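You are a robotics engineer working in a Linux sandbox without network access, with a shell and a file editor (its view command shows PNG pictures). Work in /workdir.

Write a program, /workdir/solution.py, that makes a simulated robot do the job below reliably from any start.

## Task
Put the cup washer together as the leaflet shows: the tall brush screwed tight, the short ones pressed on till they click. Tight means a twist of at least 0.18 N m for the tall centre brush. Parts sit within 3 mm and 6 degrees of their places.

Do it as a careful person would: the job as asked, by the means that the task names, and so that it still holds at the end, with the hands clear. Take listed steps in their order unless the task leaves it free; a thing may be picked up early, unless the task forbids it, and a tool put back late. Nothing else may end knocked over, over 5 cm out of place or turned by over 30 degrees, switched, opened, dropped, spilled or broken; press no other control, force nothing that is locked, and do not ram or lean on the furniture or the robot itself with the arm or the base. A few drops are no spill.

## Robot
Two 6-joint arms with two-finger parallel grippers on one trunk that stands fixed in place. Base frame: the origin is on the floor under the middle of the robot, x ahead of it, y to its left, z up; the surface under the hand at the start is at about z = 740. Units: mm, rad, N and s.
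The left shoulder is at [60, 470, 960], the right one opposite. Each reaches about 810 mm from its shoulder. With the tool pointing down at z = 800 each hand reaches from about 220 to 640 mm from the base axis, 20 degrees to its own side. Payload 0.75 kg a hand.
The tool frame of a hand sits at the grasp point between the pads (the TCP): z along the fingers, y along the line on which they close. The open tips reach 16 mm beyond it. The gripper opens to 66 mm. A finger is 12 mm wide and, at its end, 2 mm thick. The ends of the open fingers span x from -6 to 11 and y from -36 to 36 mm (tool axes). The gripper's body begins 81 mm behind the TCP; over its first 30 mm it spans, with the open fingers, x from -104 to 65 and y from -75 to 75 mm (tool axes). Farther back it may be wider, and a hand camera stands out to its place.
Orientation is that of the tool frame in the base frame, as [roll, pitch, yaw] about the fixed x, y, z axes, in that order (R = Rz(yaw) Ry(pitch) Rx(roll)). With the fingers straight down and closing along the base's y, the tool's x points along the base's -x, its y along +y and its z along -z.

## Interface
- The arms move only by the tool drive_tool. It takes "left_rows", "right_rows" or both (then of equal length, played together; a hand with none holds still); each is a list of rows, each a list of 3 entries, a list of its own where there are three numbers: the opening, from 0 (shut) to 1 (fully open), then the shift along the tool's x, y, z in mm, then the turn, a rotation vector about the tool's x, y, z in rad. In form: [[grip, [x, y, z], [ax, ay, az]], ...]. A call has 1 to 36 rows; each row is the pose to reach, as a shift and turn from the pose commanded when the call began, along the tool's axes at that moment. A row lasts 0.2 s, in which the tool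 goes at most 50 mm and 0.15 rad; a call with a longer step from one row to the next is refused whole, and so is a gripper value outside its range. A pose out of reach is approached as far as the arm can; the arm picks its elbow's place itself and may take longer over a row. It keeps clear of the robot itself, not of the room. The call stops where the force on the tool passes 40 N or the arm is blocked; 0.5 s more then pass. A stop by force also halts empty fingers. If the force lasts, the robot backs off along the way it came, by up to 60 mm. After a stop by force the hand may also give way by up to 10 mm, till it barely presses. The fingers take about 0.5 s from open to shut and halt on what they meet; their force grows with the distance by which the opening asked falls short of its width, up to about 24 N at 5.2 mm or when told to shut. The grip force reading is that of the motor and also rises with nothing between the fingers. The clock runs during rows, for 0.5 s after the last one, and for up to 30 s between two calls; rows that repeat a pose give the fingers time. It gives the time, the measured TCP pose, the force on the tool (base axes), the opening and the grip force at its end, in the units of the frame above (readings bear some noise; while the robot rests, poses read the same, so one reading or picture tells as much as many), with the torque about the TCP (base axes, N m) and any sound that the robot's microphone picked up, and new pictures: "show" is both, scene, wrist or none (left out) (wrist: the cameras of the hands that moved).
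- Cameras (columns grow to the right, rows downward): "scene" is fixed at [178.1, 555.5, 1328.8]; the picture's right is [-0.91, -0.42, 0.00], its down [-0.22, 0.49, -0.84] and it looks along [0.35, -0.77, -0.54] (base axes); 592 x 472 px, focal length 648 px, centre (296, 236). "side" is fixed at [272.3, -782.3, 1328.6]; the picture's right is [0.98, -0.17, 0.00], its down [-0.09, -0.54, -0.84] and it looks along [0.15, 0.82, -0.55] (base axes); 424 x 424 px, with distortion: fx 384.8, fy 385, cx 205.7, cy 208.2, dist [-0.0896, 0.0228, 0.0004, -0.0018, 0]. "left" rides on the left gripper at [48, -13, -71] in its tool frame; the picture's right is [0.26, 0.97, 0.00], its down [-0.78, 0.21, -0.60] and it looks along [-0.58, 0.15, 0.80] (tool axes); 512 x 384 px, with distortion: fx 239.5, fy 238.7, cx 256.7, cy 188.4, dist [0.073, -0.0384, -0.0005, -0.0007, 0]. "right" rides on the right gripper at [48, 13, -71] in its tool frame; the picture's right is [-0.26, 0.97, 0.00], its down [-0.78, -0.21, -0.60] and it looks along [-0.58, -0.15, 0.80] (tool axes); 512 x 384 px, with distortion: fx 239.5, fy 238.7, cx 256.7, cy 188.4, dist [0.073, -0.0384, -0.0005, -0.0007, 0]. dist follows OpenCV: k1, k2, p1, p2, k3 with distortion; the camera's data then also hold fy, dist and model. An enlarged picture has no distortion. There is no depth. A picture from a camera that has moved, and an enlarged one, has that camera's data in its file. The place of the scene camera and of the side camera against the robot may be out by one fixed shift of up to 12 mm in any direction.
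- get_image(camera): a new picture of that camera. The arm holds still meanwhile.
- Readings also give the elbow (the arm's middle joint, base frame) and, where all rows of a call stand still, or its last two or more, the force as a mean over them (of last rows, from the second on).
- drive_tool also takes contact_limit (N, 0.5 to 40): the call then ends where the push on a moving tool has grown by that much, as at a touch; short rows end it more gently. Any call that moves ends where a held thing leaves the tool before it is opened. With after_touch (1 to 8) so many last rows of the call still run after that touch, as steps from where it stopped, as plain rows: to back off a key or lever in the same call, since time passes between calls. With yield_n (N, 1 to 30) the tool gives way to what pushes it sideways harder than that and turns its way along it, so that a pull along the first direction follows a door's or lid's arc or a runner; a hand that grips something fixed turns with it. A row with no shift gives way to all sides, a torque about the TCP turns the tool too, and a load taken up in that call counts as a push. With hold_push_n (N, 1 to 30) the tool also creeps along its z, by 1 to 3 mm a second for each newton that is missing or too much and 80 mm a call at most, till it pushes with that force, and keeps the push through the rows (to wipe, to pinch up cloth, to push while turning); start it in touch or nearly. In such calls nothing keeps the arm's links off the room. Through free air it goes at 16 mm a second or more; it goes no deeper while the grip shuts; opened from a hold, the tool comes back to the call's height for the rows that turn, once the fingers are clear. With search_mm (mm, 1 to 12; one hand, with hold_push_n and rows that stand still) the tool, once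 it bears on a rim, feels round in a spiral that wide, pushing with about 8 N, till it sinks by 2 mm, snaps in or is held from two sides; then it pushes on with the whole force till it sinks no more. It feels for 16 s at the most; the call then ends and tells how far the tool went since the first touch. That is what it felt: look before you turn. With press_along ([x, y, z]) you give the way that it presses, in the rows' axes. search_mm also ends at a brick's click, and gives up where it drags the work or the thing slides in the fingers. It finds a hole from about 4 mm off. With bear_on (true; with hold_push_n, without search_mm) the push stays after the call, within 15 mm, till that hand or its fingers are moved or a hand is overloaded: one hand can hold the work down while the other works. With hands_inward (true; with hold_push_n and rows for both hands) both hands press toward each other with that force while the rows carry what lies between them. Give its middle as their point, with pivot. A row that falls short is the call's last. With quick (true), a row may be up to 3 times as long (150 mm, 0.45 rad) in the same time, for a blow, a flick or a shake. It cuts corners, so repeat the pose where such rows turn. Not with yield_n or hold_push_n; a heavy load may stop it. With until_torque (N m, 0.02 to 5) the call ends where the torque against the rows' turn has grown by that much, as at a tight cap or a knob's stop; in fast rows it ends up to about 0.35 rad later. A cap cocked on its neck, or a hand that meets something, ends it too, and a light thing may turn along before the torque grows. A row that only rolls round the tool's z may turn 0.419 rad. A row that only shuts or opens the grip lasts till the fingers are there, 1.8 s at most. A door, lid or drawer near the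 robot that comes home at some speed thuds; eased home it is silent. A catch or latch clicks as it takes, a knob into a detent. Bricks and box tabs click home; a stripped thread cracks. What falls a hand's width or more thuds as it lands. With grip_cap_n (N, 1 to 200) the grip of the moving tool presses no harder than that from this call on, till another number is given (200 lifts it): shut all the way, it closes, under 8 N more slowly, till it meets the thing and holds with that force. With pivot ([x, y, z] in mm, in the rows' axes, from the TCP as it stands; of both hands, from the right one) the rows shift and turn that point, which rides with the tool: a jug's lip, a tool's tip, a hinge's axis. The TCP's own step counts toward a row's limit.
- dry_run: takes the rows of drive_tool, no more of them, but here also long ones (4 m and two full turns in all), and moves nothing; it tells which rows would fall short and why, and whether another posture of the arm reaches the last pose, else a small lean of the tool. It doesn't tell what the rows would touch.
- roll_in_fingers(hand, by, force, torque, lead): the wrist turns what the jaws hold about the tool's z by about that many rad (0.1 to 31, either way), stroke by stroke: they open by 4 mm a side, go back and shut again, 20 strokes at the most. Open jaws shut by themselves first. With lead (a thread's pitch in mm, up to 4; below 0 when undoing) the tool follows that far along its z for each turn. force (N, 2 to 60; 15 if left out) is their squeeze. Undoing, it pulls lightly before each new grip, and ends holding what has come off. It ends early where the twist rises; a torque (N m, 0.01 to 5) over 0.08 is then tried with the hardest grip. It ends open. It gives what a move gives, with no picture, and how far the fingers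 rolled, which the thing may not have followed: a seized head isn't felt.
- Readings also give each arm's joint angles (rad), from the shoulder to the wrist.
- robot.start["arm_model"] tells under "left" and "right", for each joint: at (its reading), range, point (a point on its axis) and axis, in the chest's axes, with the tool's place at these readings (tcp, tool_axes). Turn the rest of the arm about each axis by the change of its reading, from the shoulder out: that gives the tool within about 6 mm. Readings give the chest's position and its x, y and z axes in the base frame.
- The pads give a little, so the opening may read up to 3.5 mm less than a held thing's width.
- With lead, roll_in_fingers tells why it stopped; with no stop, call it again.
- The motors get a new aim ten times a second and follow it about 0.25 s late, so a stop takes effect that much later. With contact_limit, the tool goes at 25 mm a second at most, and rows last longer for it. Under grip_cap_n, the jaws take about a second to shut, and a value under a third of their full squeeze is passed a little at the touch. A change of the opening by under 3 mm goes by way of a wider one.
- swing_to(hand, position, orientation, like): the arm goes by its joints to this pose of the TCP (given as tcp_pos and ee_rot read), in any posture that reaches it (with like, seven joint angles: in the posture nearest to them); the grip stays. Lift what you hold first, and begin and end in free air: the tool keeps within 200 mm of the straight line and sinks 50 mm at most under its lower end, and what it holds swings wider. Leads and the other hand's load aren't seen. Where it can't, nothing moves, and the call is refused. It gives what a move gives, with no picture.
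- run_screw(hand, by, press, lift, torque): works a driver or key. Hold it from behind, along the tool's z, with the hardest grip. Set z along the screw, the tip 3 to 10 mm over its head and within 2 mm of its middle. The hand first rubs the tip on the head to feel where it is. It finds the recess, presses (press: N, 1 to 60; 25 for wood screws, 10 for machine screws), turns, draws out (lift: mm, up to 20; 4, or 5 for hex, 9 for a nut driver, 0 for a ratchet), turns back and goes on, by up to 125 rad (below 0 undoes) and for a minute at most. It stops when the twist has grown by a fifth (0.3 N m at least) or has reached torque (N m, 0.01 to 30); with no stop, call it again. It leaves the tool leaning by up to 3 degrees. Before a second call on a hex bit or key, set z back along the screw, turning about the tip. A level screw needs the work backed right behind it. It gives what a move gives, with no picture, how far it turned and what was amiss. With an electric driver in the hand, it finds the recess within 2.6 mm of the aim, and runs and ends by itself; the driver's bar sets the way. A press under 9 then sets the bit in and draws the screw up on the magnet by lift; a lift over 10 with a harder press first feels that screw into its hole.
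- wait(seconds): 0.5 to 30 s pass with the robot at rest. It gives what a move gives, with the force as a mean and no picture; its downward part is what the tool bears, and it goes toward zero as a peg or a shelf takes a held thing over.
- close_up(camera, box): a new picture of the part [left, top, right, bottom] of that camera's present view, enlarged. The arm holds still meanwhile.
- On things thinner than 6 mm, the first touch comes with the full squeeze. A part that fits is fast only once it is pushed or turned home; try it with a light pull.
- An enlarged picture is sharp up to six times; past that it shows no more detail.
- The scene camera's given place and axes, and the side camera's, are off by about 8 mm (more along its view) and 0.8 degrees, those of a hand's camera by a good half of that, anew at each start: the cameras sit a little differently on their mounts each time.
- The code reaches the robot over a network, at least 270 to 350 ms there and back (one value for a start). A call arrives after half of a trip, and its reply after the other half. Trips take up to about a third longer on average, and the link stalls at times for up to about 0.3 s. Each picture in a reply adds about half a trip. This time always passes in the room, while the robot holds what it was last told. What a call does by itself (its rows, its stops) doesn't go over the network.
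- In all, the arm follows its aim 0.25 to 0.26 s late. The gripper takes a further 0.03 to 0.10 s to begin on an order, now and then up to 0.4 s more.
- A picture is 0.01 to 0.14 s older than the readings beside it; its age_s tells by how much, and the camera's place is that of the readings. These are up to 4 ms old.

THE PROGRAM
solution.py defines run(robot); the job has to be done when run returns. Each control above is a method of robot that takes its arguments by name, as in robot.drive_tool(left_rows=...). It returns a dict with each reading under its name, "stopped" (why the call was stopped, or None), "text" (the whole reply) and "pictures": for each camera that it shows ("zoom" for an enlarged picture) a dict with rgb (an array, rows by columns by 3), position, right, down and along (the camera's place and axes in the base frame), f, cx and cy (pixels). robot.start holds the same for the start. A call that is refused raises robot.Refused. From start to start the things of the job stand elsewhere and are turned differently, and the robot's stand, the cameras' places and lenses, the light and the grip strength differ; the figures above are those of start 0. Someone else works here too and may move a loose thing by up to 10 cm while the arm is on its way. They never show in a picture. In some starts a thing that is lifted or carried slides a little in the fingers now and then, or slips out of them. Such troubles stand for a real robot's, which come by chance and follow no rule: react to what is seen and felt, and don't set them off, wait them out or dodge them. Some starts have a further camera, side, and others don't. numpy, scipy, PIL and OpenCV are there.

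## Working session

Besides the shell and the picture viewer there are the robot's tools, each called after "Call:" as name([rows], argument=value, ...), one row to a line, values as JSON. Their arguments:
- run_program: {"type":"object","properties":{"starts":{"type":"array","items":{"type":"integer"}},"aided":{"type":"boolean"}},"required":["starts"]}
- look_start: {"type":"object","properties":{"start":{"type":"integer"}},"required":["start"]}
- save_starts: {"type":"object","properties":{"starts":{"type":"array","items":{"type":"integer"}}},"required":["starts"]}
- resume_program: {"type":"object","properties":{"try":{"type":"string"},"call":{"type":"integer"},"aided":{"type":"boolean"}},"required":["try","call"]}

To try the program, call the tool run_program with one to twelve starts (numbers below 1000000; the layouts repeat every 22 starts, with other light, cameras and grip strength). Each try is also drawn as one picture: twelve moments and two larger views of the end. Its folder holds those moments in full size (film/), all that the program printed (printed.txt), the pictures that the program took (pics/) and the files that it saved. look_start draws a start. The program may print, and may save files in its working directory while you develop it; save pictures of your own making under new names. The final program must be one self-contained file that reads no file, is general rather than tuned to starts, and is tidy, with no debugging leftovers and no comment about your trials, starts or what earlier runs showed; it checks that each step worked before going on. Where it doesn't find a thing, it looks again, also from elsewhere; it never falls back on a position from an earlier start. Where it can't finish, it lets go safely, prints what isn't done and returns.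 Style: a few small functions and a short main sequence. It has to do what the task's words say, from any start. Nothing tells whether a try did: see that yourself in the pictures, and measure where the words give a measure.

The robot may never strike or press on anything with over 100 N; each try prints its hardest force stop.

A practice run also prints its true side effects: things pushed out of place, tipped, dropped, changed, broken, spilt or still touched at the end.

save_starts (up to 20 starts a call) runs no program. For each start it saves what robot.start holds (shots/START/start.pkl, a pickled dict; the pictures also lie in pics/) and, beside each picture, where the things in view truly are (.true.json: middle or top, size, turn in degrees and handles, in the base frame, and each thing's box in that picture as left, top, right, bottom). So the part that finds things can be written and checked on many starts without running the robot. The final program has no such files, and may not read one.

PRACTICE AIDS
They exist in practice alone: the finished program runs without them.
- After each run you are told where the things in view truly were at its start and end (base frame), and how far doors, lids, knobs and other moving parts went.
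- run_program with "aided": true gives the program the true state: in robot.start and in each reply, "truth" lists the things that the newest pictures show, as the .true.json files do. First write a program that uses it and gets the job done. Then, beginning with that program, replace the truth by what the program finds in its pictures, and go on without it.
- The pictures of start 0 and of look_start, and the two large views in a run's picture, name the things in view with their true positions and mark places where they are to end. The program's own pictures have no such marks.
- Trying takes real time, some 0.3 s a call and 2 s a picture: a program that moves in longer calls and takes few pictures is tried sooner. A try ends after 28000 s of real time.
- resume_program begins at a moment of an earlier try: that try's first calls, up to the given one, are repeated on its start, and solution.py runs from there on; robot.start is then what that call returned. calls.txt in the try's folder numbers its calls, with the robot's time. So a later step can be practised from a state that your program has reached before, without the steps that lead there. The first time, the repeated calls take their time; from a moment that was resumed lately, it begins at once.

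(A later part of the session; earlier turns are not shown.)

```bash
cd /workdir && cat dev/p4_job.py
```

```text
# ------------------------------------------------------------------ the job

# How far above its seat each part first meets its pins or tips.
LEAD_IN = {"pan": 21, "tall": 13, "short": 17, "ring": 20}
SEARCH = [spin(angle) for angle in (0, 0, .025, -.025)] + [pose(2.5 * rot(2.4 * k * Z) @ X) for k in range(7)]


def set_aside(cell, part, keep_off=()):
    """Stand a part on the bare table; a brush that lies awkwardly is first laid out in the open."""
    for _ in range(4):
        plans = (cell.plan([part], cell.resting_places(part, swerves, keep_off), grips)
                 for grips, swerves in ((GRIPS, ()), (BRISTLE_GRIPS, (-.5, .5)), (BRISTLE_GRIPS, (-2.5, 2.5)))
                 if part.kind in grips)
        plan = next(filter(None, plans), None)
        if not plan:
            break
        if part.lying:
            cell.use(plan.arm)
            cell.refit(cell.inspect(part), [part], (4, 3, 1.5))
        cell.pick(plan)
        cell.set_down(plan.goal)
        views = cell.inspect(part)
        if part.lying:
            part.put(sift(views, part.kind, part.T), ANYHOW)
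        cell.refit(views, [part], NARROW if part.lying else WIDE)
        if not part.lying:
            return
    raise Trouble(f"I find no way to move the {NAMES[part.kind]}")


def choose_track(cell):
    """A straight way for the foot to where the hands can work on it from above, and the parts on that way."""
    room = cell.room()
    tracks = np.linspace(cell.washer.T[:3, 3], GRID[room > 85], 16)
    brushes = np.mean([part.middle for part in cell.loose if part.kind == "short"], 0)
    near, far = (norm((tracks[-1] - arm.shoulder)[:, :2], axis=1)
                 for arm in sorted(cell.arms, key=lambda arm: norm(arm.shoulder - brushes)))
    cost = (near - 525).clip(0) + (far - 630).clip(0) + 3 * (np.minimum(near, far) - 545).clip(0)
    cost += norm(tracks[-1] - tracks[0], axis=1) / 10 + 20 * (96 - lookup(room, tracks)).clip(0).mean(0)
    cost += 5 * (96 - lookup(room, tracks[-1])).clip(0)
    blocked = {part: part.gap(tracks).min(0) < np.clip(part.gap(tracks[0]) - 1, 82, 82 if part.kind == "pan" else 97)
               for part in cell.loose}
    best = (cost + sum((60 if part.kind == "pan" else 20) * blocked[part] for part in blocked)).argmin()
    return tracks[:, best], [part for part in blocked if blocked[part][best]]


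def drag(arm, shift):
    """Slide what the hand holds over the table, pulling as hard as it takes."""
    start, force = arm.hand(), 5 * shift / norm(shift)
    for share in [*np.linspace(0, 1, int(norm(shift) / 8) + 2), 1]:
        T = pose(share * shift) @ start
        arm.go(T, 4, arm.strain(force))
        lag = (T - arm.hand())[:3, 3] * [1, 1, 0]
        force += .22 * lag
        if norm(force) > 28 or arm.width() < 4:
            raise Trouble("the foot does not slide")
    arm.relax()


def bring_foot_near(cell):
    foot, (track, in_the_way) = cell.washer, choose_track(cell)
    if norm(track[-1] - track[0]) < 20:
        return
    for part in in_the_way:
        set_aside(cell, part, [Part("foot", pose(point)) for point in track])
    plan = cell.plan([foot], [pose(track[-1])])
    if not plan:
        raise Trouble("the foot is out of reach")
    cell.grasp(plan)
    drag(cell.arm, (track[-1] - foot.T[:3, 3]) * [1, 1, 0])
    foot.put(pose(np.r_[(cell.arm.hand() @ inv(plan.hold))[:2, 3], TABLE], foot.T[:3, :3]), FLAT)
    cell.release()
    views = cell.inspect(foot)
    fit(views, [foot], cell.loose, (10, 6))
    cell.washer = find_turn(views, foot, cell.loose)
    cell.refit(views, [cell.washer])


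def ready_parts(cell, kind):
    """The parts of a kind to take next; fallen brushes are stood up once they are needed or in the way."""
    def upright():
        return [part for part in cell.loose if part.kind == kind and not part.lying]

    for brush in [part for part in cell.loose if part.lying]:
        points = apply(brush.T, brush.rims())
        if any(part.gap(points).min() < 0 for part in [cell.washer, *upright()]) or brush.kind == kind and not upright():
            set_aside(cell, brush)
    return [part for part in upright() if cell.washer.gap(part.middle) < 0] or upright()


def line_up(cell, seat):
    """See how the held part, which may have slid down, and the foot lie; gives the hand's pose with the part seated."""
    arm, part, washer = cell.arm, cell.held.part, cell.washer
    views, spread = [View(arm)], IN_HAND[part.kind in BRISTLE_GRIPS]
    guesses = [Part(part.kind, raised(arm.hand() @ inv(cell.held.hold), -drop), spread) for drop in (0, 3, 6, 9)]
    for guess in guesses:
        fit(views, [guess], [washer], NARROW)
    part.put(max(guesses, key=lambda guess: support(views, guess) + .15 * (guess is guesses[0])).guess, spread)
    washer.put(washer.T, SETTLED)
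    cell.refit(views, [part], least=.12)
    cell.refit(views, [washer], least=.15 if part.kind == "pan" else .22)  # the pan may hide all of the foot
    cell.held = cell.held._replace(hold=inv(part.T) @ arm.hand())
    return washer.T @ seat @ cell.held.hold


def clicked(arm):
    """Whether a snap was heard, and no pop after it."""
    return arm.heard.rfind("snap") > arm.heard.rfind("pop")


def slip_on(cell, seat):
    """Lower the held part onto its pins, trying round about if it lands on top of them."""
    arm, kind = cell.arm, cell.held.part.kind
    lead_in, arm.heard = LEAD_IN[kind], ""
    cell.travel(raised(cell.washer.T @ seat @ cell.held.hold, 42))
    arm.feel(line_up(cell, seat), Z, [lead_in + 10] * 2)
    for offset in SEARCH:
        T = line_up(cell, seat @ offset)
        if arm.feel(T, Z, [lead_in + 9, lead_in + 6, *range(lead_in + 4, 2, -5), 0]) < .65 * lead_in:
            for newtons in (8, 14, 20) if kind == "short" else (3,):
                arm.press(newtons)
                if kind != "short" or clicked(arm):
                    return
        arm.go(raised(T, lead_in + 12), 4)
        cell.check_hold()
    raise Trouble(f"the {NAMES[kind]} does not go on")


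def put_on(cell, kind):
    """Bring a part of this kind onto its pins, the most awkward seat first; gives the part and the seat."""
    parts = ready_parts(cell, kind)
    plans = filter(None, (cell.plan(parts, [seat]) for seat in free_seats(cell.washer, kind)))
    plan = max(plans, key=lambda plan: plan.effort, default=None)
    if not plan:
        raise Trouble(f"I find no way to bring the {NAMES[kind]} to its place")
    seat = inv(cell.washer.T) @ plan.goal
    cell.pick(plan)
    slip_on(cell, seat)
    cell.release()
    plan.part.put(raised(cell.washer.T @ seat, 4 * (kind == "tall")), SETTLED)
    return plan.part, seat


def confirm(cell, part, seat):
    """See that a part sits in its place, and count it as one with the foot from then on."""
    washer, views = cell.washer, cell.inspect(part)
    cell.refit(views, [washer])
    part.put(washer.T @ seat, (5, 5, 8, .02, .02, .02))
    cell.refit(views, [part, washer])
    error = twist(inv(washer.T @ seat) @ part.T)
    if norm(part.middle - Part(part.kind, washer.T @ seat).middle) > 2.8 or norm(error[3:5]) > .06:
        raise Trouble(f"the {NAMES[part.kind]} does not sit in its place")
    if part.kind == "short" and not clicked(cell.arm):
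        raise Trouble("the short brush has come loose again")
    x, y, z = seat[:3, 3]
    washer.tubes = np.vstack([washer.tubes, part.tubes + [x, y, 0, 0, z, z, 0]])
    cell.loose.remove(part)
    cell.stock.remove(part.kind)


def stroke(arm, twists):
    """Turn what the hand holds clockwise, bearing down lightly, till the wrist ends or the twist has risen."""
    q = arm.easy() + arm.strain(-4 * Z)
    while q[5] < 2:
        path = [q + [0, 0, 0, 0, 0, angle] for angle in (.14, .28, .42, .42)]
        arm.send(path)
        q = path[-1]
        twists.append(arm.reply[arm.name + "_wrist_torque"][2])
        if sum(twists[-3:]) / 3 > .2 + np.clip(np.median(twists), 0, .07):
            return True


def screw_tight(cell, brush):
    grip, twists = GRIPS["tall"], []
    cell.use(min(cell.arms, key=lambda arm: norm(arm.shoulder - brush.middle)))
    arm, point = cell.arm, apply(brush.T, (grip.height + 15) * Z)
    hold = inv(brush.T) @ pose(point, lean(arm.heading(point), 0, -2.1))
    cell.close_in(brush, hold, grip.opening)
    for count in range(10):
        arm.jaws(0, grip_cap_n=24 if count < 7 else 200)
        if abs(arm.width() - grip.width) > 4:
            break
        tight = stroke(arm, twists)
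        arm.relax()
        if tight:
            return cell.release()
        arm.jaws(grip.opening)
        arm.settle(raised(brush.T @ hold, -min(3, .8 * count)))
    raise Trouble("the tall brush does not get tight")


def mount(cell, kind):
    """One step of the leaflet: a part put in its place, made fast and checked."""
    if kind == "pan":
        bring_foot_near(cell)
    if kind != "tall":
        return confirm(cell, *put_on(cell, kind))
    brush = next(part for part in cell.loose if part.kind == kind)
    if norm((brush.middle - cell.washer.middle)[:2]) > 4:
        put_on(cell, kind)
    screw_tight(cell, brush)
    confirm(cell, brush, pose(SEAT_HEIGHT[kind] * Z))


def persist(cell, kind):
    """Mount a part; after a mishap, put down what is held, look everything over anew and try again."""
    for attempt in range(9):
        cell.setbacks = attempt
        try:
            if attempt or not cell.washer:
                cell.let_go()
                cell.survey(8 * attempt * rot(2.4 * attempt * Z) @ X)
            return mount(cell, kind)
        except cell.mishaps as mishap:
            print("Mishap:", mishap)
    raise Trouble("too many mishaps in one step")


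def withdraw(cell):
    for _ in range(4):
        with suppress(*cell.mishaps):
            cell.let_go()
            return cell.use(None)


def run(robot):
    cell = Cell(robot)
    try:
        for kind in ORDER:
            persist(cell, kind)
        print("The cup washer is put together.")
    except Trouble as trouble:
        print(f"Stopped: {trouble}. Not mounted:", ", ".join(NAMES[kind] for kind in cell.stock))
    withdraw(cell)
```

```bash
cd /workdir && cat dev/p2_see.py
```

```text
# ------------------------------------------------------------------- parts

NOTHING, BLUE, METAL, DARK, DARK_BRISTLE, PALE_BRISTLE, HOLE = range(7)
NAMES = {"foot": "foot", "pan": "splash pan", "tall": "tall brush", "short": "short brush", "ring": "tie ring"}
PINS = np.array([[54, 0], [0, 54], [-54, 0], [0, -54]])
ORDER = "pan", "tall", "short", "short", "short", "short", "ring"
SEAT_HEIGHT = {"pan": 16, "tall": 20, "short": 20, "ring": 116}

# Each part is a set of upright tubes: x, y, inner radius, outer radius, bottom, top, material.
SHAPES = {kind: np.array(tubes, float) for kind, tubes in {
    "foot": [(0, 0, 0, 85, 13.5, 14, METAL), (0, 0, 0, 83, 13.6, 16, METAL), (0, 0, 0, 3.8, 16, 32.5, METAL)]
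    + [(*p, 0, 5, 16, 35, METAL) for p in PINS] + [(*p, 0, 3, 30, 37, METAL) for p in PINS],
    "pan": [(0, 0, 76, 80, 0, 18, BLUE), (0, 0, 0, 76, 0, 4, BLUE)] + [(*p, 0, 6, 0, 4, HOLE) for p in [*PINS, (0, 0)]],
    "ring": [(0, 0, 50.8, 56.8, 0, 12, BLUE)]
    + [(*p, 7.5, 11.5, 0, 12, BLUE) for p in PINS] + [(*p, 0, 7.5, 0, 12, HOLE) for p in PINS],
    "tall": [(0, 0, 0, 12, 0, 20, BLUE), (0, 0, 0, 26, 18, 120, PALE_BRISTLE),
             (0, 0, 0, 13.7, 125, 145.5, BLUE), (0, 0, 0, 12.2, 140, 147, BLUE)],
    "short": [(0, 0, 0, 11, 0, 24, DARK), (0, 0, 0, 18.5, 24, 88, DARK_BRISTLE), (0, 0, 0, 10, 92, 96, DARK),
              (0, 0, 0, 6.5, 96, 113.3, DARK), (0, 0, 0, 3.8, 110, 116, DARK)],
}.items()}

# How far a part may be from where it is first taken to be: along and about its x, y and z.
FLAT = 20, 20, .3, .003, .003, .2
UPRIGHT = 20, 20, 6, .005, .005, .01
ANYHOW = 20, 20, 20, .2, .2, .2
SETTLED = 3, 3, .5, .003, .003, .01
IN_HAND = (2, 2, 2, .02, .02, .02), (1, 1, 1, .003, .003, .003)


class Part(Unknown):
    """A part; its unknowns are how it is shifted and turned from where it was taken to be."""

    def __init__(self, kind, T, spread=FLAT, tubes=None):
        self.kind, self.tubes = kind, SHAPES[kind] if tubes is None else tubes
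        self.put(T, spread)

    def put(self, T, spread):
        super().__init__(spread)
        self.guess = T

    @property
    def T(self):
        return self.guess @ nudge(self.x)

    @property
    def middle(self):
        return apply(self.T, self.tubes[:, 5].max() / 2 * Z)

    @property
    def lying(self):
        return self.T[2, 2] < .8

    @property
    def radius(self):
        return (norm(self.tubes[:, :2], axis=1) + self.tubes[:, 3]).max()

    def rims(self):
        """Points round the ends of its tubes, in its own frame."""
        return np.array([[x + r * np.cos(a), y + r * np.sin(a), z] for x, y, _, r, *ends, _ in self.tubes
                         for z in ends for a in np.arange(0, 6.2, min(1, 12 / r))])

    def distance(self, points):
        """How far each point is from the part, its hollows counted as solid."""
        p = apply(inv(self.T), points)[..., None, :]
        x, y, _, radius, low, high, _ = self.tubes.T
        return np.maximum(np.hypot(p[..., 0] - x, p[..., 1] - y) - radius, np.maximum(low - p[..., 2], p[..., 2] - high)).min(-1)

    def gap(self, points):
        """How far each point is from the part, as seen from above."""
        spine = apply(self.T, np.linspace(.15, .85, 4)[:, None] * self.tubes[:, 5].max() * Z)
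        return norm(points[..., None, :2] - spine[:, :2], axis=-1).min(-1) - self.radius


def free_seats(washer, kind):
    """The poses on the foot that are still open to a kind of part."""
    places = [pin for pin in PINS if washer.distance(apply(washer.T, np.r_[pin, 70])) > 0] if kind == "short" else [(0, 0)]
    return [washer.T @ pose([*place, SEAT_HEIGHT[kind]]) for place in places]


def finger_points(width, side):
    """Points on one finger, in the tool frame."""
    z = np.linspace(16, -81, 13)
    rear, front, depth = (np.interp(-z, [-16, 0, 45, 81], sizes)
                          for sizes in ([-2, -5, -13, -20], [9, 12, 20, 25], [2, 9, 33, 42]))
    return np.vstack([np.c_[x, side * (width / 2 + y), z] for x in (rear, 0 * z, front) for y in (0 * z, depth / 2, depth)])


@lru_cache
def hand_points(width):
    """Points on the fingers, the gripper's body with its camera, and the wrist."""
    body = product(np.linspace(-104, 70, 13), np.linspace(-75, 75, 11), (-78, -115))
    wrist = product((-45, 0, 45), (-45, 0, 45), (-150, -190, -230))
    return np.vstack([finger_points(width, -1), finger_points(width, 1), *body, *wrist])


def tube_span(origin, rays, radius):
    a = (rays[..., :2]**2).sum(-1) + 1e-12
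    b = (origin * rays[..., :2]).sum(-1)
    square = b * b - a * ((origin**2).sum(-1) - radius**2)
    root = np.sqrt(np.where(square > 0, square, np.nan))
    return (-b - root) / a, (-b + root) / a


def cast(origin, rays, parts):
    """Depth and material of the first part that each ray meets."""
    depth, material = np.full(len(rays), np.inf), np.zeros(len(rays), int)
    for part in parts:
        tubes, o, d = part.tubes, apply(inv(part.T), origin), (rays @ part.T[:3, :3])[:, None]
        ends = (tubes[:, 4:6].T[:, None] - o[2]) / (d[..., 2] + 1e-12)
        enter, leave = tube_span(o[:2] - tubes[:, :2], d, tubes[:, 3])
        enter, leave = np.maximum(enter, ends.min(0)), np.minimum(leave, ends.max(0))
        bore_in, bore_out = tube_span(o[:2] - tubes[:, :2], d, tubes[:, 2])
        hit = np.where((bore_in < enter) & (enter < bore_out), bore_out, enter)
        for k in np.flatnonzero(tubes[:, 6] == HOLE):
            hit = np.where((enter[:, [k]] - 1e-6 < hit) & (hit < leave[:, [k]]), leave[:, [k]], hit)
        hit = np.where((0 < hit) & (hit < leave - 1e-6), hit, np.inf)
        material = np.where(hit.min(1) < depth, tubes[hit.argmin(1), 6].astype(int), material)
        depth = np.minimum(depth, hit.min(1))
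    return depth, material


def outline(part, view):
    """Points on a part's rims and flanks, in its own frame, and the edges' directions there."""
    eye, rows = apply(inv(part.T), view.T[:3, 3]), []
    for x, y, inner, outer, low, high, material in part.tubes:
        step = np.clip(5 * norm(eye - [x, y, high]) / view.f, outer / 20, outer / 3)
        for r, z in product({inner, outer} - {0}, (low, high)):
            a = np.arange(0, 2 * np.pi, step / r)
            rows.append(np.c_[x + r * np.cos(a), y + r * np.sin(a), z + 0 * a, -np.sin(a), np.cos(a), 0 * a])
        away = np.hypot(eye[0] - x, eye[1] - y)
        for side in (-1, 1) if away > outer and material != HOLE else ():
            a = np.arctan2(eye[1] - y, eye[0] - x) + side * np.arccos(outer / away)
            rows += [[x + outer * np.cos(a), y + outer * np.sin(a), z, *Z] for z in np.arange(low, high - 2, 1.5 * step)]
    return np.hsplit(np.vstack(rows), 2)


# ---------------------------------------------------------------- pictures

# How far (mm) edges are sought in the successive rounds of a fit.
WIDE, NARROW = (12, 8, 5) * 3 + (3, 1.5), (3, 2, 1.4)


def sample(image, pixels):
    flat = pixels.astype(np.float32).reshape(len(pixels), -1, 2)
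    return np.float32(cv2.remap(image, flat, None, cv2.INTER_LINEAR)).reshape(pixels.shape[:-1] + image.shape[2:])


def shades(rgb):
    """How blue, how green (the table), how light a grey and how dark a colour is, each from 0 to 1."""
    r, g, b = np.moveaxis(np.log(rgb + np.float32(4)), -1, 0)
    light, tinge = (r + g + b) / 3, g - (r + b) / 2
    blue = np.clip((b - r - tinge - .15) / .25, 0, 1)
    green = np.clip((np.minimum(tinge, g - r) - .06) / .08, 0, 1) * (1 - blue)
    grey = 1 - blue - green
    return blue, green, grey * np.clip((light - 3.3) / .3, 0, 1), grey * np.clip((4.9 - light) / 1.4, 0, 1)


def balanced(rgb, casts):
    """The picture without its camera's colour cast, of which the table, its greenest part, gives one more sample."""
    logs = np.log(rgb[(rgb.min(2) > 55) & (rgb.max(2) < 230)][::7] + 4.0)
    hues = logs - logs.mean(1, keepdims=True)
    green = hues[:, 1] - (np.abs(hues[:, 0] - hues[:, 2]) - .25).clip(0)
    table = hues[green > np.sort(green)[:-300].max(initial=.1) - .05]
    if len(table) > 300:
        casts.append(np.median(table, 0) - [-.055, .11, -.055])
    return np.uint8(np.clip(rgb / np.exp(np.median(casts or [0], 0)), 0, 255).round())


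class View(Unknown):
    """A hand camera's picture, optionally enlarged about a ball in space."""

    def __init__(self, arm, centre=None, radius=0):
        super().__init__([.4] * 3 + [.0015] * 3)
        self.arm, self.q, self.edges = arm, arm.joints(), {}
        self.place()
        self.sway = np.array([twist(self.back @ arm.eye(self.q, arm.x + d)) for d in np.diag(arm.spread / 10)]).T
        self.sway /= arm.spread / 10
        picture = arm.robot.close_up(camera=arm.name, box=self.box(centre, radius))["pictures"]["zoom"]
        self.f, self.centre = picture["f"], np.array([picture["cx"], picture["cy"]]) - .5
        self.rgb = balanced(cv2.GaussianBlur(np.float32(picture["rgb"]), (0, 0), .8), arm.casts)
        self.open = np.ones(self.rgb.shape[:2], np.uint8)
        for side in (-1, 1):
            corners = apply(inv(arm.mount @ nudge(arm.x[10:])), finger_points(arm.width(), side))
            cv2.fillConvexPoly(self.open, cv2.convexHull(np.int32(self.pixels(corners))), 0)
        self.open = cv2.erode(self.open, np.ones((9, 9)))

    def box(self, centre, radius):
        lens = self.arm.robot.start["pictures"][self.arm.name]
        size = np.array(lens["rgb"].shape[1::-1])
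        if centre is None:
            return [0, 0, *size.tolist()]
        x, y, z = apply(self.back, centre)
        half = size / 2 * np.clip(2 * radius * lens["f"] / z / size[1], .25, 1)
        middle = np.clip(np.array([x, y]) / z * lens["f"] + size / 2, half, size - half)
        return np.r_[middle - half, middle + half].round().tolist()

    def place(self):
        self.T = self.arm.eye(self.q, self.arm.x) @ nudge(self.x)
        self.back = inv(self.T)

    def pixels(self, points):
        return points[..., :2] / np.maximum(points[..., 2:], 3) * self.f + self.centre

    def rays(self, pixels):
        return np.c_[(pixels - self.centre) / self.f, np.ones(len(pixels))] @ self.T[:3, :3].T

    def shades_at(self, points):
        """The shades seen toward points in space, and whether each point is in sight."""
        pixels = self.pixels(apply(self.back, points))
        return shades(sample(self.rgb, pixels)), sample(self.open, pixels)


class Edges:
    """Points of a part that lie on lines in a picture, and how they move with the arm, the view and the part."""

    def __init__(self, view, part, points, pixels, normal, strength=None, share=None, sought=None):
        self.view, self.part, self.points, self.pixels, self.normal = view, part, points, pixels, normal
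        self.strength, self.share, self.sought = strength, share, sought
        M = view.back @ part.T
        seen = apply(M, points)
        pull = np.c_[normal, -(normal * seen[:, :2]).sum(1) / seen[:, 2]] * view.f / seen[:, 2:]
        by_view, local = -np.c_[pull, np.cross(seen, pull)], pull @ M[:3, :3]
        self.slopes = {view.arm: by_view @ view.sway, view: by_view, part: np.c_[local, np.cross(points, local)]}

    def misfit(self):
        seen = apply(self.view.back @ self.part.T, self.points)
        return ((self.view.pixels(seen) - self.pixels) * self.normal).sum(1)


def visible_edges(view, part, parts, creases):
    """Outline points in sight: their pixels, outward normals, and the materials before and behind."""
    points, along = outline(part, view)
    seen = apply(view.back @ part.T, points)
    pixels = view.pixels(seen)
    normal = (view.pixels(apply(view.back @ part.T, points + .01 * along)) - pixels)[:, ::-1] * [1, -1] + 1e-12
    normal /= norm(normal, axis=1)[:, None]
    hair = normal * .05 * view.f / seen[:, 2:]
    (near, fore), (far, back) = (cast(view.T[:3, 3], view.rays(pixels + s * hair), parts) for s in (-1, 1))
    flip = far < near
    normal[flip] *= -1
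    fore, back = np.where(flip, [back, fore], [fore, back])
    sharp = np.where(fore == back, creases & (fore < DARK), (fore <= DARK) | (fore == DARK_BRISTLE) & (back < DARK))
    keep = (np.abs(np.minimum(near, far) - seen[:, 2]) < 4) & sharp & (sample(view.open, pixels) > 0)
    return [a[keep] for a in (points, pixels, normal, fore, back)]


def likeness(rgb, fore, back):
    """How well the colours 3 px before and behind each step of a line suit an edge's materials."""
    blue, green, grey, dark = shades(rgb)
    inner, outer, neutral = np.s_[:, :-6], np.s_[:, 6:], 1 - blue - green
    change = np.log((rgb[inner] + 4) / (rgb[outer] + 4))
    fore, back = fore[:, None], back[:, None]
    return np.select(
        [(fore == BLUE) & (back == BLUE), fore == BLUE, fore == DARK_BRISTLE, back == BLUE,
         (fore == METAL) & (back == NOTHING), back == DARK_BRISTLE, fore == DARK],
        [blue[inner] * blue[outer], (blue[inner] - blue[outer]) * np.maximum(green + grey, back > BLUE)[outer],
         dark[inner] - dark[outer], blue[outer] - blue[inner], green[outer] - green[inner],
         neutral[inner] * np.minimum(2 * change.mean(2), 1),
         np.minimum(neutral, (210 - rgb[..., 1]) / 80)[inner] * np.minimum(2 * norm(change, axis=2), 1)],
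        neutral[inner])


def match(view, part, parts, reach):
    """Seek the part's edges in a picture, up to reach (mm) from where they are expected."""
    points, pixels, normal, fore, back = visible_edges(view, part, parts, reach <= 3)
    view.edges.pop(part, None)
    if len(points) < 8:
        return
    span = max(2, reach * view.f / norm(part.middle - view.T[:3, 3]))
    steps = np.arange(-int(span) - 4, int(span) + 5)
    line = pixels[:, None] + steps[:, None] * normal[:, None]
    rgb = sum(sample(view.rgb, line + normal[:, None, ::-1] * [s, -s]) for s in (-1.5, 0, 1.5)) / 3
    sight = sample(view.open, line)
    fits = likeness(rgb, fore, back) * sight[:, :-6] * sight[:, 6:]
    slope = norm(rgb[:, 2:] - rgb[:, :-2], axis=2)
    left, peak, right = slope[:, 1:-3], slope[:, 2:-2], slope[:, 3:-1]
    score = fits * (fits > .25) * (peak >= left) * (peak > right) * (peak > 4) * np.sqrt(peak)
    best = np.arange(len(line)), (score * np.exp(-.5 * (steps[3:-3] / span)**2)).argmax(1)
    shift = steps[3:-3] + .5 * (right - left) / np.maximum(2 * peak - left - right, 1e-6)
    share = (fore != back) * np.where(fore == DARK_BRISTLE, .5, 1)
    edges = points, pixels + shift[best][:, None] * normal, normal, score[best], share
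    view.edges[part] = Edges(view, part, *(a[score[best] > 0] for a in edges), share.sum())


def adjust(tolerances, free):
    """One robust least-squares step on the free unknowns; tolerances gives each view's, in pixels."""
    ends = np.cumsum([len(u.x) for u in free])
    slots = {u: np.arange(end - len(u.x), end) for u, end in zip(free, ends)}
    x, spread = np.concatenate([u.x for u in free]), np.concatenate([u.spread for u in free])
    prior = 1 / (spread**2 + x**2 / 9)
    H, g = np.diag(prior), prior * x
    for view, tolerance in tolerances.items():
        for edges in view.edges.values():
            error, used = edges.misfit(), [u for u in edges.slopes if u in slots]
            if used:
                J, at = np.hstack([edges.slopes[u] for u in used]), np.concatenate([slots[u] for u in used])
                weight = (30 if edges.strength is None else .25) / (tolerance + error**2 / tolerance)**2
                H[np.ix_(at, at)] += J.T @ (J * weight[:, None])
                g[at] += J.T @ (weight * error)
    step = np.linalg.solve(H, -g)
    for u in free:
        u.x += step[slots[u]]
    for view in tolerances:
        view.place()


def fit(views, parts, others=(), reaches=(8, 5, 3, 1.5), also=(), earlier=()):
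    """Draw parts, and any further unknowns, onto their edges in the views."""
    for reach in reaches:
        for view, part in product(views, parts):
            match(view, part, [*parts, *others], reach)
        for share in (1, .6, .35):
            tolerances = {view: max(.5, share * reach * view.f / 250) for view in views}
            adjust({**dict.fromkeys(earlier, .5), **tolerances}, [*parts, *also])


def support(views, part):
    """The share of a part's outline that the views bear out."""
    hits, asked = 2, 10
    for view in (view for view in views if part in view.edges):
        error = view.edges[part].misfit() * norm(part.middle - view.T[:3, 3]) / view.f
        hits, asked = hits + np.exp(-error**2 / 2) @ view.edges[part].share, asked + view.edges[part].sought
    return hits / asked


# ----------------------------------------------------------- finding things

CELL, LAYERS = 4, np.arange(0, 176, 8)
GRID = np.mgrid[160:840:CELL, -520:400:CELL, 0:1][..., 0].transpose(1, 2, 0) + TABLE * Z


def lookup(table_map, points):
    cells = np.rint((points - GRID[0, 0])[..., :2] / CELL).astype(int).clip(0, np.subtract(table_map.shape, 1))
    return table_map[cells[..., 0], cells[..., 1]]


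def overhead(views, height):
    """Mean shades that the views see at a height over each cell of the table, and how many see it."""
    total, count = 0, 0
    for view in views:
        seen, sight = view.shades_at(GRID + height * Z)
        total, count = total + seen * sight, count + np.float32(sight)
    return np.float32(total / np.maximum(count, 1)), count


def band_mean(image, known, inner, outer, unseen):
    """The image's mean over a ring about each cell; cells out of sight count as the unseen value."""
    r = CELL * np.hypot(*np.mgrid[-26:27, -26:27])
    kernel = np.float32((inner <= r) & (r <= outer))
    return cv2.filter2D(np.where(known, image, np.float32(unseen)), -1, kernel / kernel.sum())


def spot_flat(views, kind):
    """The likeliest place of the foot, the pan or the ring, and its score from 0 to 1."""
    (blue, green, _, _), count = overhead(views, {"foot": 15, "pan": 12, "ring": 8}[kind])
    known = count > 0
    if kind == "foot":
        score = (1 - band_mean(blue + green, known, 0, 80, .7))**4 * band_mean(blue + green, known, 90, 104, .2)
    elif kind == "pan":
        score = band_mean(blue, known, 0, 78, .3) - band_mean(1 - green, known, 86, 100, .5) / 2
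    else:
        score = band_mean(blue, known, 50, 58, .2) - band_mean(1 - green, known, 0, 38, .5)
    return GRID[np.unravel_index(score.argmax(), score.shape)], score.max()


def carve(views):
    """For each cell, the height above which the bare table shows through in at least two views."""
    space, votes = GRID + LAYERS[:, None, None, None] * Z, 0
    for view in views:
        bare = cv2.erode(np.uint8(cv2.blur(shades(view.rgb)[1], (3, 3)) > .6) * view.open, np.ones((7, 7)))
        votes = votes + np.array([sample(bare, layer) for layer in view.pixels(apply(view.back, space))])
    clear = ndimage.binary_opening(votes >= 2, np.ones((1, 3, 3)))
    return 8.0 * (~np.maximum.accumulate(clear)).sum(0)


def spot_brushes(volume, relief, kind):
    """Likely poses of a kind of brush: first standing, then lying."""
    blue, green, _, dark = volume
    body, blue = (ndimage.gaussian_filter(v, (0, 1.3, 1.3)) for v in (dark if kind == "short" else 1 - blue - green, blue))
    mark = body**3 if kind == "short" else blue
    mark = np.maximum(mark - ndimage.gaussian_filter(mark, (0, 7, 7)), 0)
    on_table = ndimage.distance_transform_edt(relief > 0) * CELL < 40
    length, radius = SHAPES[kind][:, [5, 3]].max(0)
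    marked = (-.2, 0, .2) if kind == "short" else (-.43, .43, .43)
    lying = [pose((radius + 35 * np.cos(tilt)) * Z, rot(heading * Z) @ rot(tilt * Y))
             for heading in np.arange(24) * np.pi / 12 for tilt in (1.25, 1.57)]

    def along(volume, T, shares):
        steps = np.rint(apply(T, np.outer(shares, length * Z)) / [-CELL, -CELL, 8]).astype(int)
        return np.prod([np.roll(volume[z], (x, y), (0, 1)) + .05 for x, y, z in steps], 0)

    for poses in ([pose((length / 2 + 4) * Z)], lying):
        scores = np.array([on_table * along(body, T, (-.2, .2)) * along(mark, T, marked) for T in poses])
        for _ in range(14 if kind == "short" else 4):
            k, *cell = np.unravel_index(scores.argmax(), scores.shape)
            T = pose(GRID[tuple(cell)]) @ poses[k] @ pose(-length / 2 * Z)
            yield T
            scores[:, Part(kind, T).gap(GRID) < 12] = 0


def contrast(views, kind, poses):
    """For each pose of a brush, how much more like it the pictures are just within its outline than just outside."""
    tubes, length = SHAPES[kind], SHAPES[kind][:, 5].max()
    pairs = [(z, z, side * r * (1 - d), side * r * (1 + d), material) for *_, r, low, high, material in tubes
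             for z, side, d in product(np.linspace(low + 4, high - 3, 4), (-1, 1), (.25, .5)) if high - low > 10]
    pairs += [(z + inward * d, z - inward * d, t, t, tubes[0, 6])
              for (z, inward), d, t in product(((0, 1), (length, -1)), (3, 6), (-3, 3))]
    z, t, material = np.hsplit(np.array(pairs), [2, 4])
    origin, axis, total, count = poses[:, None, None, :3, 3], poses[:, None, None, :3, 2], 0, 10
    for view in views:
        ray = origin + axis * length / 2 - view.T[:3, 3]
        across = np.cross(axis, ray) / norm(ray, axis=-1, keepdims=True)
        sine = norm(across, axis=-1, keepdims=True)
        (blue, green, _, dark), sight = view.shades_at(origin + axis * z[..., None] + across / sine * t[..., None])
        like = np.select([material == BLUE, material == DARK_BRISTLE, material == DARK],
                         [blue, dark, np.minimum(1 - blue - green, .5 + dark)], 1 - blue - green)
        weight = sight.min(-1) * sine[..., 0, 0]**3
        total, count = total + (like @ [1, -1] * weight).sum(1), count + weight.sum(1)
    return total / count


def sift(views, kind, T):
    """The pose near T at which a lying brush stands out best, by a narrowing random search."""
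    half, chance = pose(SHAPES[kind][:, 5].max() / 2 * Z), np.random.default_rng(0)
    best = [T @ half] * 10
    for spread in np.outer(np.geomspace(9, .7, 12), [1, 1, 1, .03, .03, 0]):
        poses = np.array([*best, *(M @ nudge(chance.normal(0, spread)) for M in best for _ in range(20))])
        scores = contrast(views, kind, poses @ inv(half)) * (poses[:, 2, 3] > TABLE + 17)
        best = poses[scores.argsort()[-10:]]
    x, y, z = best[-1][:3, 2]
    return pose(best[-1][:3, 3], lean(np.arctan2(y, x), np.arccos(-z))) @ inv(half)


def find_turn(views, part, others):
    """The part turned about its axis to where its holes or pins match the pictures best."""
    angles, scores = np.linspace(0, np.pi / 2, 18, endpoint=False), np.zeros(18)
    for view in [view for view in views if view.edges.pop(part, None)]:
        for k, angle in enumerate(angles):
            turned = Part(part.kind, part.T @ spin(angle), FLAT, part.tubes)
            match(view, turned, [turned, *others], 3)
            if turned in view.edges:
                edges = view.edges.pop(turned)
                scores[k] += edges.strength[norm(edges.points[:, None, :2] - PINS, axis=2).min(1) < 12].sum()
    phase = np.angle(np.maximum(scores - scores.mean(), 0) @ np.exp(4j * angles))
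    return Part(part.kind, part.T @ spin(phase / 4), part.spread, part.tubes)


def calibrate(arms, views):
    """Learn the arms' errors from how the pan and the ring appear in many views."""
    marks = []
    for kind in ("pan", "ring"):
        spots = {view: place for view in views for place, score in [spot_flat([view], kind)] if score > .55}
        if spots:
            marks.append(Part(kind, pose(np.median(list(spots.values()), 0)), [50, 50, .3, .003, .003, .2]))
        for view, place in spots.items():
            pixel = view.pixels(apply(view.back, place + 10 * Z))
            view.edges[marks[-1]] = Edges(view, marks[-1], np.array([10 * Z] * 2), np.array([pixel] * 2), np.eye(2))
    for tolerance in (40, 30, 20, 12, 8, 6, 6):
        adjust(dict.fromkeys(views, tolerance), marks + arms)
    fit(views, marks, reaches=(12, 8, 5), also=arms + views)
    marks = [find_turn(views, mark, ()) for mark in marks]
    fit(views, marks, also=arms + views)
    marks += find_flat(views, "foot", SHAPES["foot"], marks)
    fit(views, marks, reaches=(4, 3, 1.5), also=arms + views)


def find_flat(views, kind, tubes, others, guesses=()):
    """The foot with all that is on it, the pan or the ring, as a list of one part or none."""
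    place, _ = spot_flat(views, "pan" if kind == "foot" and BLUE in tubes[:, 6] else kind)
    found = {}
    for spread, guess in product((FLAT, ANYHOW), (pose(place), *guesses)):
        if spread is ANYHOW and max(found.values()) > .33:
            break
        part = Part(kind, guess, spread, tubes)
        fit(views, [part], others, (14, 10, 6))
        T = find_turn(views, part, others).T
        for quarter in range(4 if DARK in tubes[:, 6] else 1):
            part = Part(kind, T @ spin(quarter * np.pi / 2), spread, tubes)
            fit(views, [part], others)
            found[part] = support(views, part) - .03 * (spread is ANYHOW)
    return [max(found, key=found.get)] if max(found.values()) > .22 else []


def find_brushes(views, kind, count, guesses, others):
    """The brushes whose outlines the views bear out best."""
    found, end_for_end = {}, pose(SHAPES[kind][:, 5].max() * Z, rot(np.pi * X))
    for T in guesses:
        sure = [part for part in found if found[part] > .32]
        if len(sure) == count:
            break
        for M in [T] if T[2, 2] > .8 else [T, T @ end_for_end]:
            part = Part(kind, M, UPRIGHT) if T[2, 2] > .8 else Part(kind, sift(views, kind, M), ANYHOW)
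            fit(views, [part], [*others, *sure], NARROW if part.lying else WIDE)
            score, rivals = support(views, part), [other for other in found if other.distance(part.middle) < 12]
            if score > max([.22, *map(found.get, rivals)]) and all(other.distance(part.middle) > 2 for other in others):
                found = {other: found[other] for other in found if other not in rivals} | {part: score}
    return sorted(found, key=found.get, reverse=True)[:count]
```

```bash
cd /workdir && cat dev/p3_cell.py; cat tmp/b3.py; cat dev/off2.py | head -60
```

```text
# ---------------------------------------------------------- handling things

# Where the fingers take a part: from its axis, their tips' height on it, its width there, their opening.
Grip = namedtuple("Grip", "radius height width opening tilts")
TILTS = 0, .15, .3, .45, .6, .8, 1
GRIPS = {"foot": Grip(0, 20, 7.2, 30, (.6, .8)), "pan": Grip(78, 6, 2.2, 24, TILTS), "ring": Grip(53.8, 2, 5, 26, TILTS),
         "tall": Grip(0, 127, 26.2, 48, TILTS), "short": Grip(0, 100, 11.6, 32, TILTS)}
ACROSS = .8, 1, 1.25, 1.57, 1.9, 2.15, 2.35
BRISTLE_GRIPS = {"tall": Grip(0, 62, 52, 66, ACROSS), "short": Grip(0, 48, 38, 58, ACROSS)}

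# Points on the table that each arm looks at (y toward its own side), and the tool's swerve, tilt and roll.
SURVEY = [(320, 250, -.4, .35, 0), (450, 250, -1.1, .45, 0), (650, 250, -1, .4, 0), (690, 150, 0, .2, .8),
          (560, 140, -1.2, .3, 0), (420, 100, -1.2, .45, 0), (290, 130, -.7, .25, 0), (330, 20, .9, .3, 0),
          (370, -40, 0, .1, -1.2), (370, -140, 0, .3, -2.2), (350, -100, -.7, .5, -1), (500, -140, 0, .5, 0),
          (400, -10, 0, .6, .3), (560, -80, 0, .3, 1), (520, 60, 0, .1, 2), (370, -10, 0, .15, 1.5)]
CLOSE_LOOKS = [(-.9, .35, 0), (0, .3, 0), (.9, .35, 0)]

PADS = np.array([3, 0, 7])  # the middle of the fingers' ends, in the tool frame
Plan = namedtuple("Plan", "effort arm part grip hold origin goal")


def holds(grip):
    """The hand's poses on a part, in the part's frame."""
    tilts = {side * tilt for tilt in grip.tilts for side in ((1, -1) if grip.radius else (1,))}
    for tilt, roll in product(sorted(tilts), (0, np.pi)):
        contact = grip.radius, 0, grip.height + 9 * abs(np.cos(tilt)) + 6 * abs(np.sin(tilt))
        yield spin(np.pi / 4) @ pose(contact, lean(np.pi / 2, tilt, roll)) @ pose(-PADS)


class Cell:
    """The two arms, of which one is at work at a time, and what is known of the table."""

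    def __init__(self, robot):
        self.arms = [Arm(robot, name) for name in ("left", "right")]
        self.arm, self.held, self.calibrated, self.mishaps = None, None, False, (Trouble, robot.Refused)
        self.washer, self.loose, self.relief = None, [], np.zeros(GRID.shape[:2])
        self.stock, self.parked, self.setbacks = list(ORDER), {arm: [] for arm in self.arms}, 0

    def others(self, *parts):
        return [other for other in [self.washer, *self.loose] if other and other not in parts]

    def use(self, arm):
        if self.arm is None:
            for each in self.arms:
                each.swing(each.rest_pose())
        elif self.arm is not arm:
            self.travel(self.arm.rest_pose())
        self.arm = arm

    def survey(self, shift):
        """Look the whole table over with both hands and find every part."""
        views = []
        for arm in self.arms:
            self.use(arm)
            self.travel(arm.rest_pose())
            arm.swing(arm.rest_pose())
            arm.jaws(66)
            for x, y, *angles in SURVEY:
                views += self.look(np.array([x, arm.side * (y + 40) - 40, TABLE]) + shift, angles, 300)
            for point, angles in product(self.parked[arm], CLOSE_LOOKS):
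                views += self.look(point + shift, angles, 220)
        if not self.calibrated:
            calibrate(self.arms, views)
        self.find_parts(views)
        self.calibrated = True

    def look(self, point, angles, distance, radius=None):
        T = self.arm.viewpoint(point, *angles, distance)
        if T is None:
            return []
        self.travel(T)
        return [View(self.arm, point if radius else None, radius)]

    def find_parts(self, views):
        volume, relief = np.stack([overhead(views, height)[0] for height in LAYERS], 1), carve(views)
        last = [self.washer.T] if self.washer else []
        found = find_flat(views, "foot", self.washer.tubes if last else SHAPES["foot"], [], last)
        for kind in filter(self.stock.count, SHAPES):
            known = free_seats(found[0], kind) if last and found and kind == self.stock[0] else []
            known += [part.T for part in self.loose if part.kind == kind]
            if kind in BRISTLE_GRIPS:
                found += find_brushes(views, kind, self.stock.count(kind), [*spot_brushes(volume, relief, kind), *known], found)
            else:
                found += find_flat(views, kind, SHAPES[kind], found, known)
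        if len(found) <= len(self.stock):
            raise Trouble("of the parts I find only: " + ", ".join(part.kind for part in found))
        for part in found:
            under = part.gap(GRID) < 14
            relief[under] = relief[under].clip(0, 0 if part.lying else 8 * (part.T[2, 3] > TABLE + 4))
        self.washer, *self.loose = found
        self.relief = relief.clip(0, ndimage.grey_opening(relief, 6).clip(24))

    def refit(self, views, parts, reaches=(6, 4, 2, 1.2), least=.22):
        fit(views, parts, self.others(*parts), reaches)
        for part in parts:
            if support(views, part) < least:
                raise Trouble(f"the {NAMES[part.kind]} is not where it should be")

    def inspect(self, part):
        """Close pictures of a part from several sides."""
        self.travel(self.arm.aloft(self.arm.hand(), TABLE + 215))
        self.arm.jaws(66)
        return [view for angles in CLOSE_LOOKS for view in self.look(part.middle, angles, 200, 115)]

    def clearance(self, points, part):
        return min((other.distance(points).min() for other in self.others(part)), default=np.inf)

    def effort(self, arm, T, part, opening):
        """How awkward a pose of the hand on a part is; infinite if out of reach or obstructed."""
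        poses = T, raised(T, 40), T @ pose(-45 * Z)
        if T[2, 2] > -.45 or not all(map(arm.reaches, poses)):
            return np.inf
        points, q = np.vstack([apply(M, hand_points(opening)) for M in poses]), arm.solve(T)
        gap, buried = self.clearance(points, part), points[:, 2] < TABLE + lookup(self.relief, points)
        if gap < 3 or points[:, 2].min() < min(TABLE, part.T[2, 3]) + .5:
            return np.inf
        return np.arccos(min(1, -T[2, 2])) + .3 * abs(q[3]) + .05 * abs(q[5]) + .1 / q[2] + 2 / gap + .1 * buried.sum()**.5

    def easiest(self, arm, part, hold, poses, opening):
        """The least effort over poses of a part (the earlier preferred) and turns that leave it alike, with both."""
        turns = [spin(a) for a in np.linspace(0, 2 * np.pi, 4 if GRIPS[part.kind].radius else 16, endpoint=False)]
        choices = ((self.effort(arm, T @ turn @ hold, part, opening) + .3 * rank / len(poses), T, turn)
                   for (rank, T), turn in product(enumerate(poses), turns))
        return min(choices, key=lambda choice: choice[0], default=(np.inf, None, None))

    def plan(self, parts, goals, grips=GRIPS):
        """The easiest way, if any, to bring one of these like parts to a goal; repeated setbacks vary the choice."""
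        grip, best, chance = grips[parts[0].kind], None, np.random.default_rng(self.setbacks)
        for arm, hold in product(self.arms, holds(grip)):
            picks = {part: self.easiest(arm, part, hold, [part.T], grip.opening) for part in parts}
            part = min(picks, key=lambda part: picks[part][0])
            (first, _, turn), limit = picks[part], best.effort if best else np.inf
            first += chance.random() * (self.setbacks > 2)
            if first < limit:
                second, goal, last_turn = self.easiest(arm, part, hold, goals, grip.width + 12)
                if first + second < limit:
                    best = Plan(first + second, arm, part, grip, turn @ hold, part.T, goal @ last_turn @ turn.T)
        return best

    def room(self):
        """For each cell, how far it is to the table's edge or to anything that is no part."""
        return ndimage.distance_transform_edt(self.relief == 0) * CELL

    def free_spots(self, part, radius, keep_off):
        """Well separated places on the bare table with this much room, the handiest first."""
        gaps = [other.gap(GRID) for other in [*self.others(part), *keep_off]]
        spare = np.min([self.room(), *gaps], 0) - radius
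        reach = sum(norm(GRID - arm.shoulder, axis=2) for arm in self.arms)
        score = np.where(spare > 8, 6 * spare.clip(0, 25) - reach, -np.inf)
        for _ in range(16):
            if score.max() > -np.inf:
                spot = GRID[np.unravel_index(score.argmax(), score.shape)]
                score[norm(GRID - spot, axis=2) < 60] = -np.inf
                yield spot

    def resting_places(self, part, swerves, keep_off=()):
        """Poses for a part on the bare table: upright, or lying with its top these angles off the way to an arm."""
        half = part.tubes[:, 5].max() / 2
        if swerves:
            choices = product(self.free_spots(part, half, keep_off), self.arms, swerves)
            return [pose(spot + part.radius * Z, lean(arm.heading(spot) + swerve, -np.pi / 2)) @ pose(-half * Z)
                    for spot, arm, swerve in choices]
        return [pose(spot) @ spin(angle) for spot in self.free_spots(part, max(part.radius, 35), keep_off)
                for angle in ((0,) if part.kind in BRISTLE_GRIPS else (0, .8))]

    def travel(self, T):
        """Go to a pose over all that is in the way; a load is carried no higher than it must be."""
        arm, here, heights = self.arm, self.arm.hand(), [TABLE + 215]
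        if self.held:
            heights = np.arange(max(here[2, 3], T[2, 3]), TABLE + 360, 15)
        for height in heights:
            up, over = arm.aloft(here, height), arm.aloft(T, height)
            if not self.held or all(map(self.passes, arm.way(up, over, 20))):
                break
        for M in (up, over, T):
            if M is T or min(norm(M - T), norm(M - arm.hand())) > 8:
                arm.go(M, 20 if self.held else 33)
                self.check_hold()

    def passes(self, T):
        part = self.held.part
        points = apply(T, np.vstack([hand_points(self.held.grip.width), apply(inv(self.held.hold), part.rims())]))
        return min(self.clearance(points, part), (points[:, 2] - TABLE - lookup(self.relief, points)).min()) > 15

    def loaded(self):
        return self.held and self.arm.width() > .45 * self.held.grip.width

    def check_hold(self):
        if self.held and not self.loaded():
            raise Trouble(f"the {NAMES[self.held.part.kind]} is not in the fingers")

    def close_in(self, part, hold, opening):
        """Bring the open fingers round a part, looking at it afresh on the way."""
        arm = self.arm
        self.travel(arm.aloft(part.T @ hold @ pose(-45 * Z), TABLE + 215))
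        arm.jaws(opening)
        for distance in (45, 25):
            arm.go(part.T @ hold @ pose(-distance * Z), 20)
            part.put(part.T, SETTLED)
            self.refit([View(arm, part.middle, 85)], [part])
        T = part.T @ hold
        arm.feel(T, -T[:3, 2], [14, 4] + [0] * 12, give=3)
        if arm.miss(T) > 4:
            raise Trouble(f"the fingers do not get round the {NAMES[part.kind]}")

    def clear_collar(self, plan):
        """Pinch a short brush lightly, and move up along it as long as the fingers meet its collar."""
        for rise in (2.5, 5):
            self.arm.jaws(0, grip_cap_n=6)
            if self.arm.width() < plan.grip.width + 5:
                break
            self.arm.jaws(plan.grip.opening)
            self.arm.settle(plan.part.T @ pose(rise * Z) @ plan.hold)

    def grasp(self, plan):
        self.use(plan.arm)
        self.close_in(plan.part, plan.hold, plan.grip.opening)
        if plan.grip is GRIPS["short"]:
            self.clear_collar(plan)
        slip = twist(inv(plan.part.T @ plan.hold) @ self.arm.hand()) * [1, 0, 1, 0, 1, 0]
        self.arm.jaws(0, grip_cap_n=200)
        if abs(self.arm.width() - plan.grip.width) > 2.5 + plan.grip.width / 10:
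            raise Trouble(f"the fingers have no proper hold of the {NAMES[plan.part.kind]}")
        self.held = plan._replace(hold=plan.hold @ nudge(slip))
        self.check_hold()

    def pick(self, plan):
        self.grasp(plan)
        self.arm.go(raised(self.arm.hand(), 40), 5)
        self.check_hold()

    def release(self):
        arm, self.held = self.arm, None
        arm.jaws(min(66, max(arm.width(), 0) + 12))
        arm.go(arm.hand() @ pose(-45 * Z), 6)

    def set_down(self, goal):
        part, T = self.held.part, goal @ self.held.hold
        self.travel(raised(T, 30))
        short = self.arm.feel(T, Z, (20, 10, *range(9, -16, -3)), give=4)
        if short > 14:
            self.relief[Part(part.kind, goal).gap(GRID) < 0] += short
            raise Trouble(f"there is something under the {NAMES[part.kind]}")
        self.arm.relax()
        self.release()
        part.put(goal, ANYHOW if goal[2, 2] < .8 else FLAT)
        self.parked[self.arm].append(part.middle)

    def let_go(self):
        """Put down what the hand holds, and get it clear."""
        self.held = self.held if self.loaded() else None
        if self.held and self.held.part is not self.washer:
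            _, arm, part, grip, hold, origin, _ = self.held
            places = self.resting_places(part, (-2.5, -.5, 1.5) if grip.tilts is ACROSS else ())
            effort, place, turn = self.easiest(arm, part, hold, places, grip.width + 12)
            self.set_down(place @ turn if effort < np.inf else origin)
        elif self.arm and self.arm.hand()[2, 3] < TABLE + 190:
            self.arm.relax()
            self.release()
exec(open('/workdir/dev/off3.py').read())
np.set_printoptions(precision=1,suppress=True)
P=Pics('/workdir/runs/033_start893');V=P.first()
cs=[n for n in P.files if n<592][-3:];print(cs)
W=[P.view(n,0) for n in cs]
T=pose([322,5,740.])@spin(np.radians(-77))
foot=Part('foot',T)
def add(kind,x,y):
    z=SEAT_HEIGHT[kind];foot.tubes=np.vstack([foot.tubes,SHAPES[kind]+[x,y,0,0,z,z,0]])
add('pan',0,0);add('tall',0,0)
pin=lambda xy:min(PINS,key=lambda p:norm(apply(T,np.r_[p,0])[:2]-xy))
add('short',*pin([334,-48]));add('short',*pin([374,17]))
seat=pose([*pin([269,-7]),20]);b=Part('short',foot.T@seat)
fit(W,[foot],[b],(8,5,3));foot.put(foot.T,SETTLED)
b.put(foot.T@seat,(5,5,8,.02,.02,.02));fit(W,[b,foot],[],(6,4,2,1.2))
print(foot.middle,b.middle-Part('short',foot.T@seat).middle,twist(inv(foot.T@seat)@b.T)*[1,1,1,57,57,57],support(W,b),support(W,foot))
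F=foot.T;base=foot.tubes[:-10];A=[[334,-48],[374,17],[269,-7]]
for v in W: print([v.pixels(apply(v.back,np.r_[a,818.]+[2,2,0])).round() for a in A],v.rgb.shape)
for k in range(3):
    foot.tubes=base
    for j in range(3):
        if j!=k: add('short',*pin(A[j]))
    seat=pose([*pin(A[k]),20])
    for two in (0,1):
        out=[]
        for r,a in [(0,0)]+list(product((2,4),range(6))):
            foot.put(pose(r*rot(a*1.05*Z)@X)@F,SETTLED);b.put(foot.T@seat,SETTLED)
            if two: fit(W,[foot],[b],(6,4,2,1.2))
            b.put(foot.T@seat,(5,5,8,.02,.02,.02));fit(W,[b] if two else [b,foot],[foot] if two else [],(6,4,2,1.2))
            out.append(norm(b.middle-Part('short',foot.T@seat).middle))
        print(k,two,np.array(out),round(support(W,b),2))
exec(open('/workdir/dev/off.py').read())
import os
def views_of(run,lo,hi,arms=None):
    """Views of the calls lo..hi of a full run, and the truth."""
    R=spy.Replay(run);arms={a.name:a for a in arms or [Arm(R,n) for n in('left','right')]};V=[];T={};last={}
    for a in arms.values(): a.robot=R
    for n,(name,kw,r) in enumerate(R.calls[:hi]):
        if name!='close_up': last=r;continue
        if n<lo: continue
        for t in r.get('truth') or []: T[tuple(t['centre'])]=t
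        a=arms[kw['camera']];a.reply=last;R.n=n;V.append(View(a));V[-1].n=n+1
    return list(arms.values()),V,list(T.values())
def first(run,hi=89):
    arms,V,T=views_of(run,0,hi);f='/workdir/tmp/cal_%s.pkl'%run.split('/')[-1]
    if not os.path.exists(f):
        calibrate(arms,V);pickle.dump(([a.x for a in arms],[v.x for v in V]),open(f,'wb'))
    A,B=pickle.load(open(f,'rb'))
    for a,x in zip(arms,A): a.x=x
    for v,x in zip(V,B): v.x=x;v.place();v.edges={}
    return arms,V,T
def relief_im(relief):
    im=cv2.applyColorMap(np.uint8(relief*1.4),cv2.COLORMAP_JET);im[relief==0]=0
    return cv2.resize(im[::-1,::-1],None,fx=3,fy=3,interpolation=0)
def patch(v,p,r=50,n=200):
    c=apply(v.back,np.array(p,float));uv=v.pixels(c);h=r*v.f/c[2]
    if not sample(v.open,uv[None])[0]: return None
    return cv2.resize(cv2.getRectSubPix(v.rgb[...,::-1].copy(),(int(2*h),int(2*h)),tuple(uv)),(n,n),interpolation=cv2.INTER_CUBIC)
```

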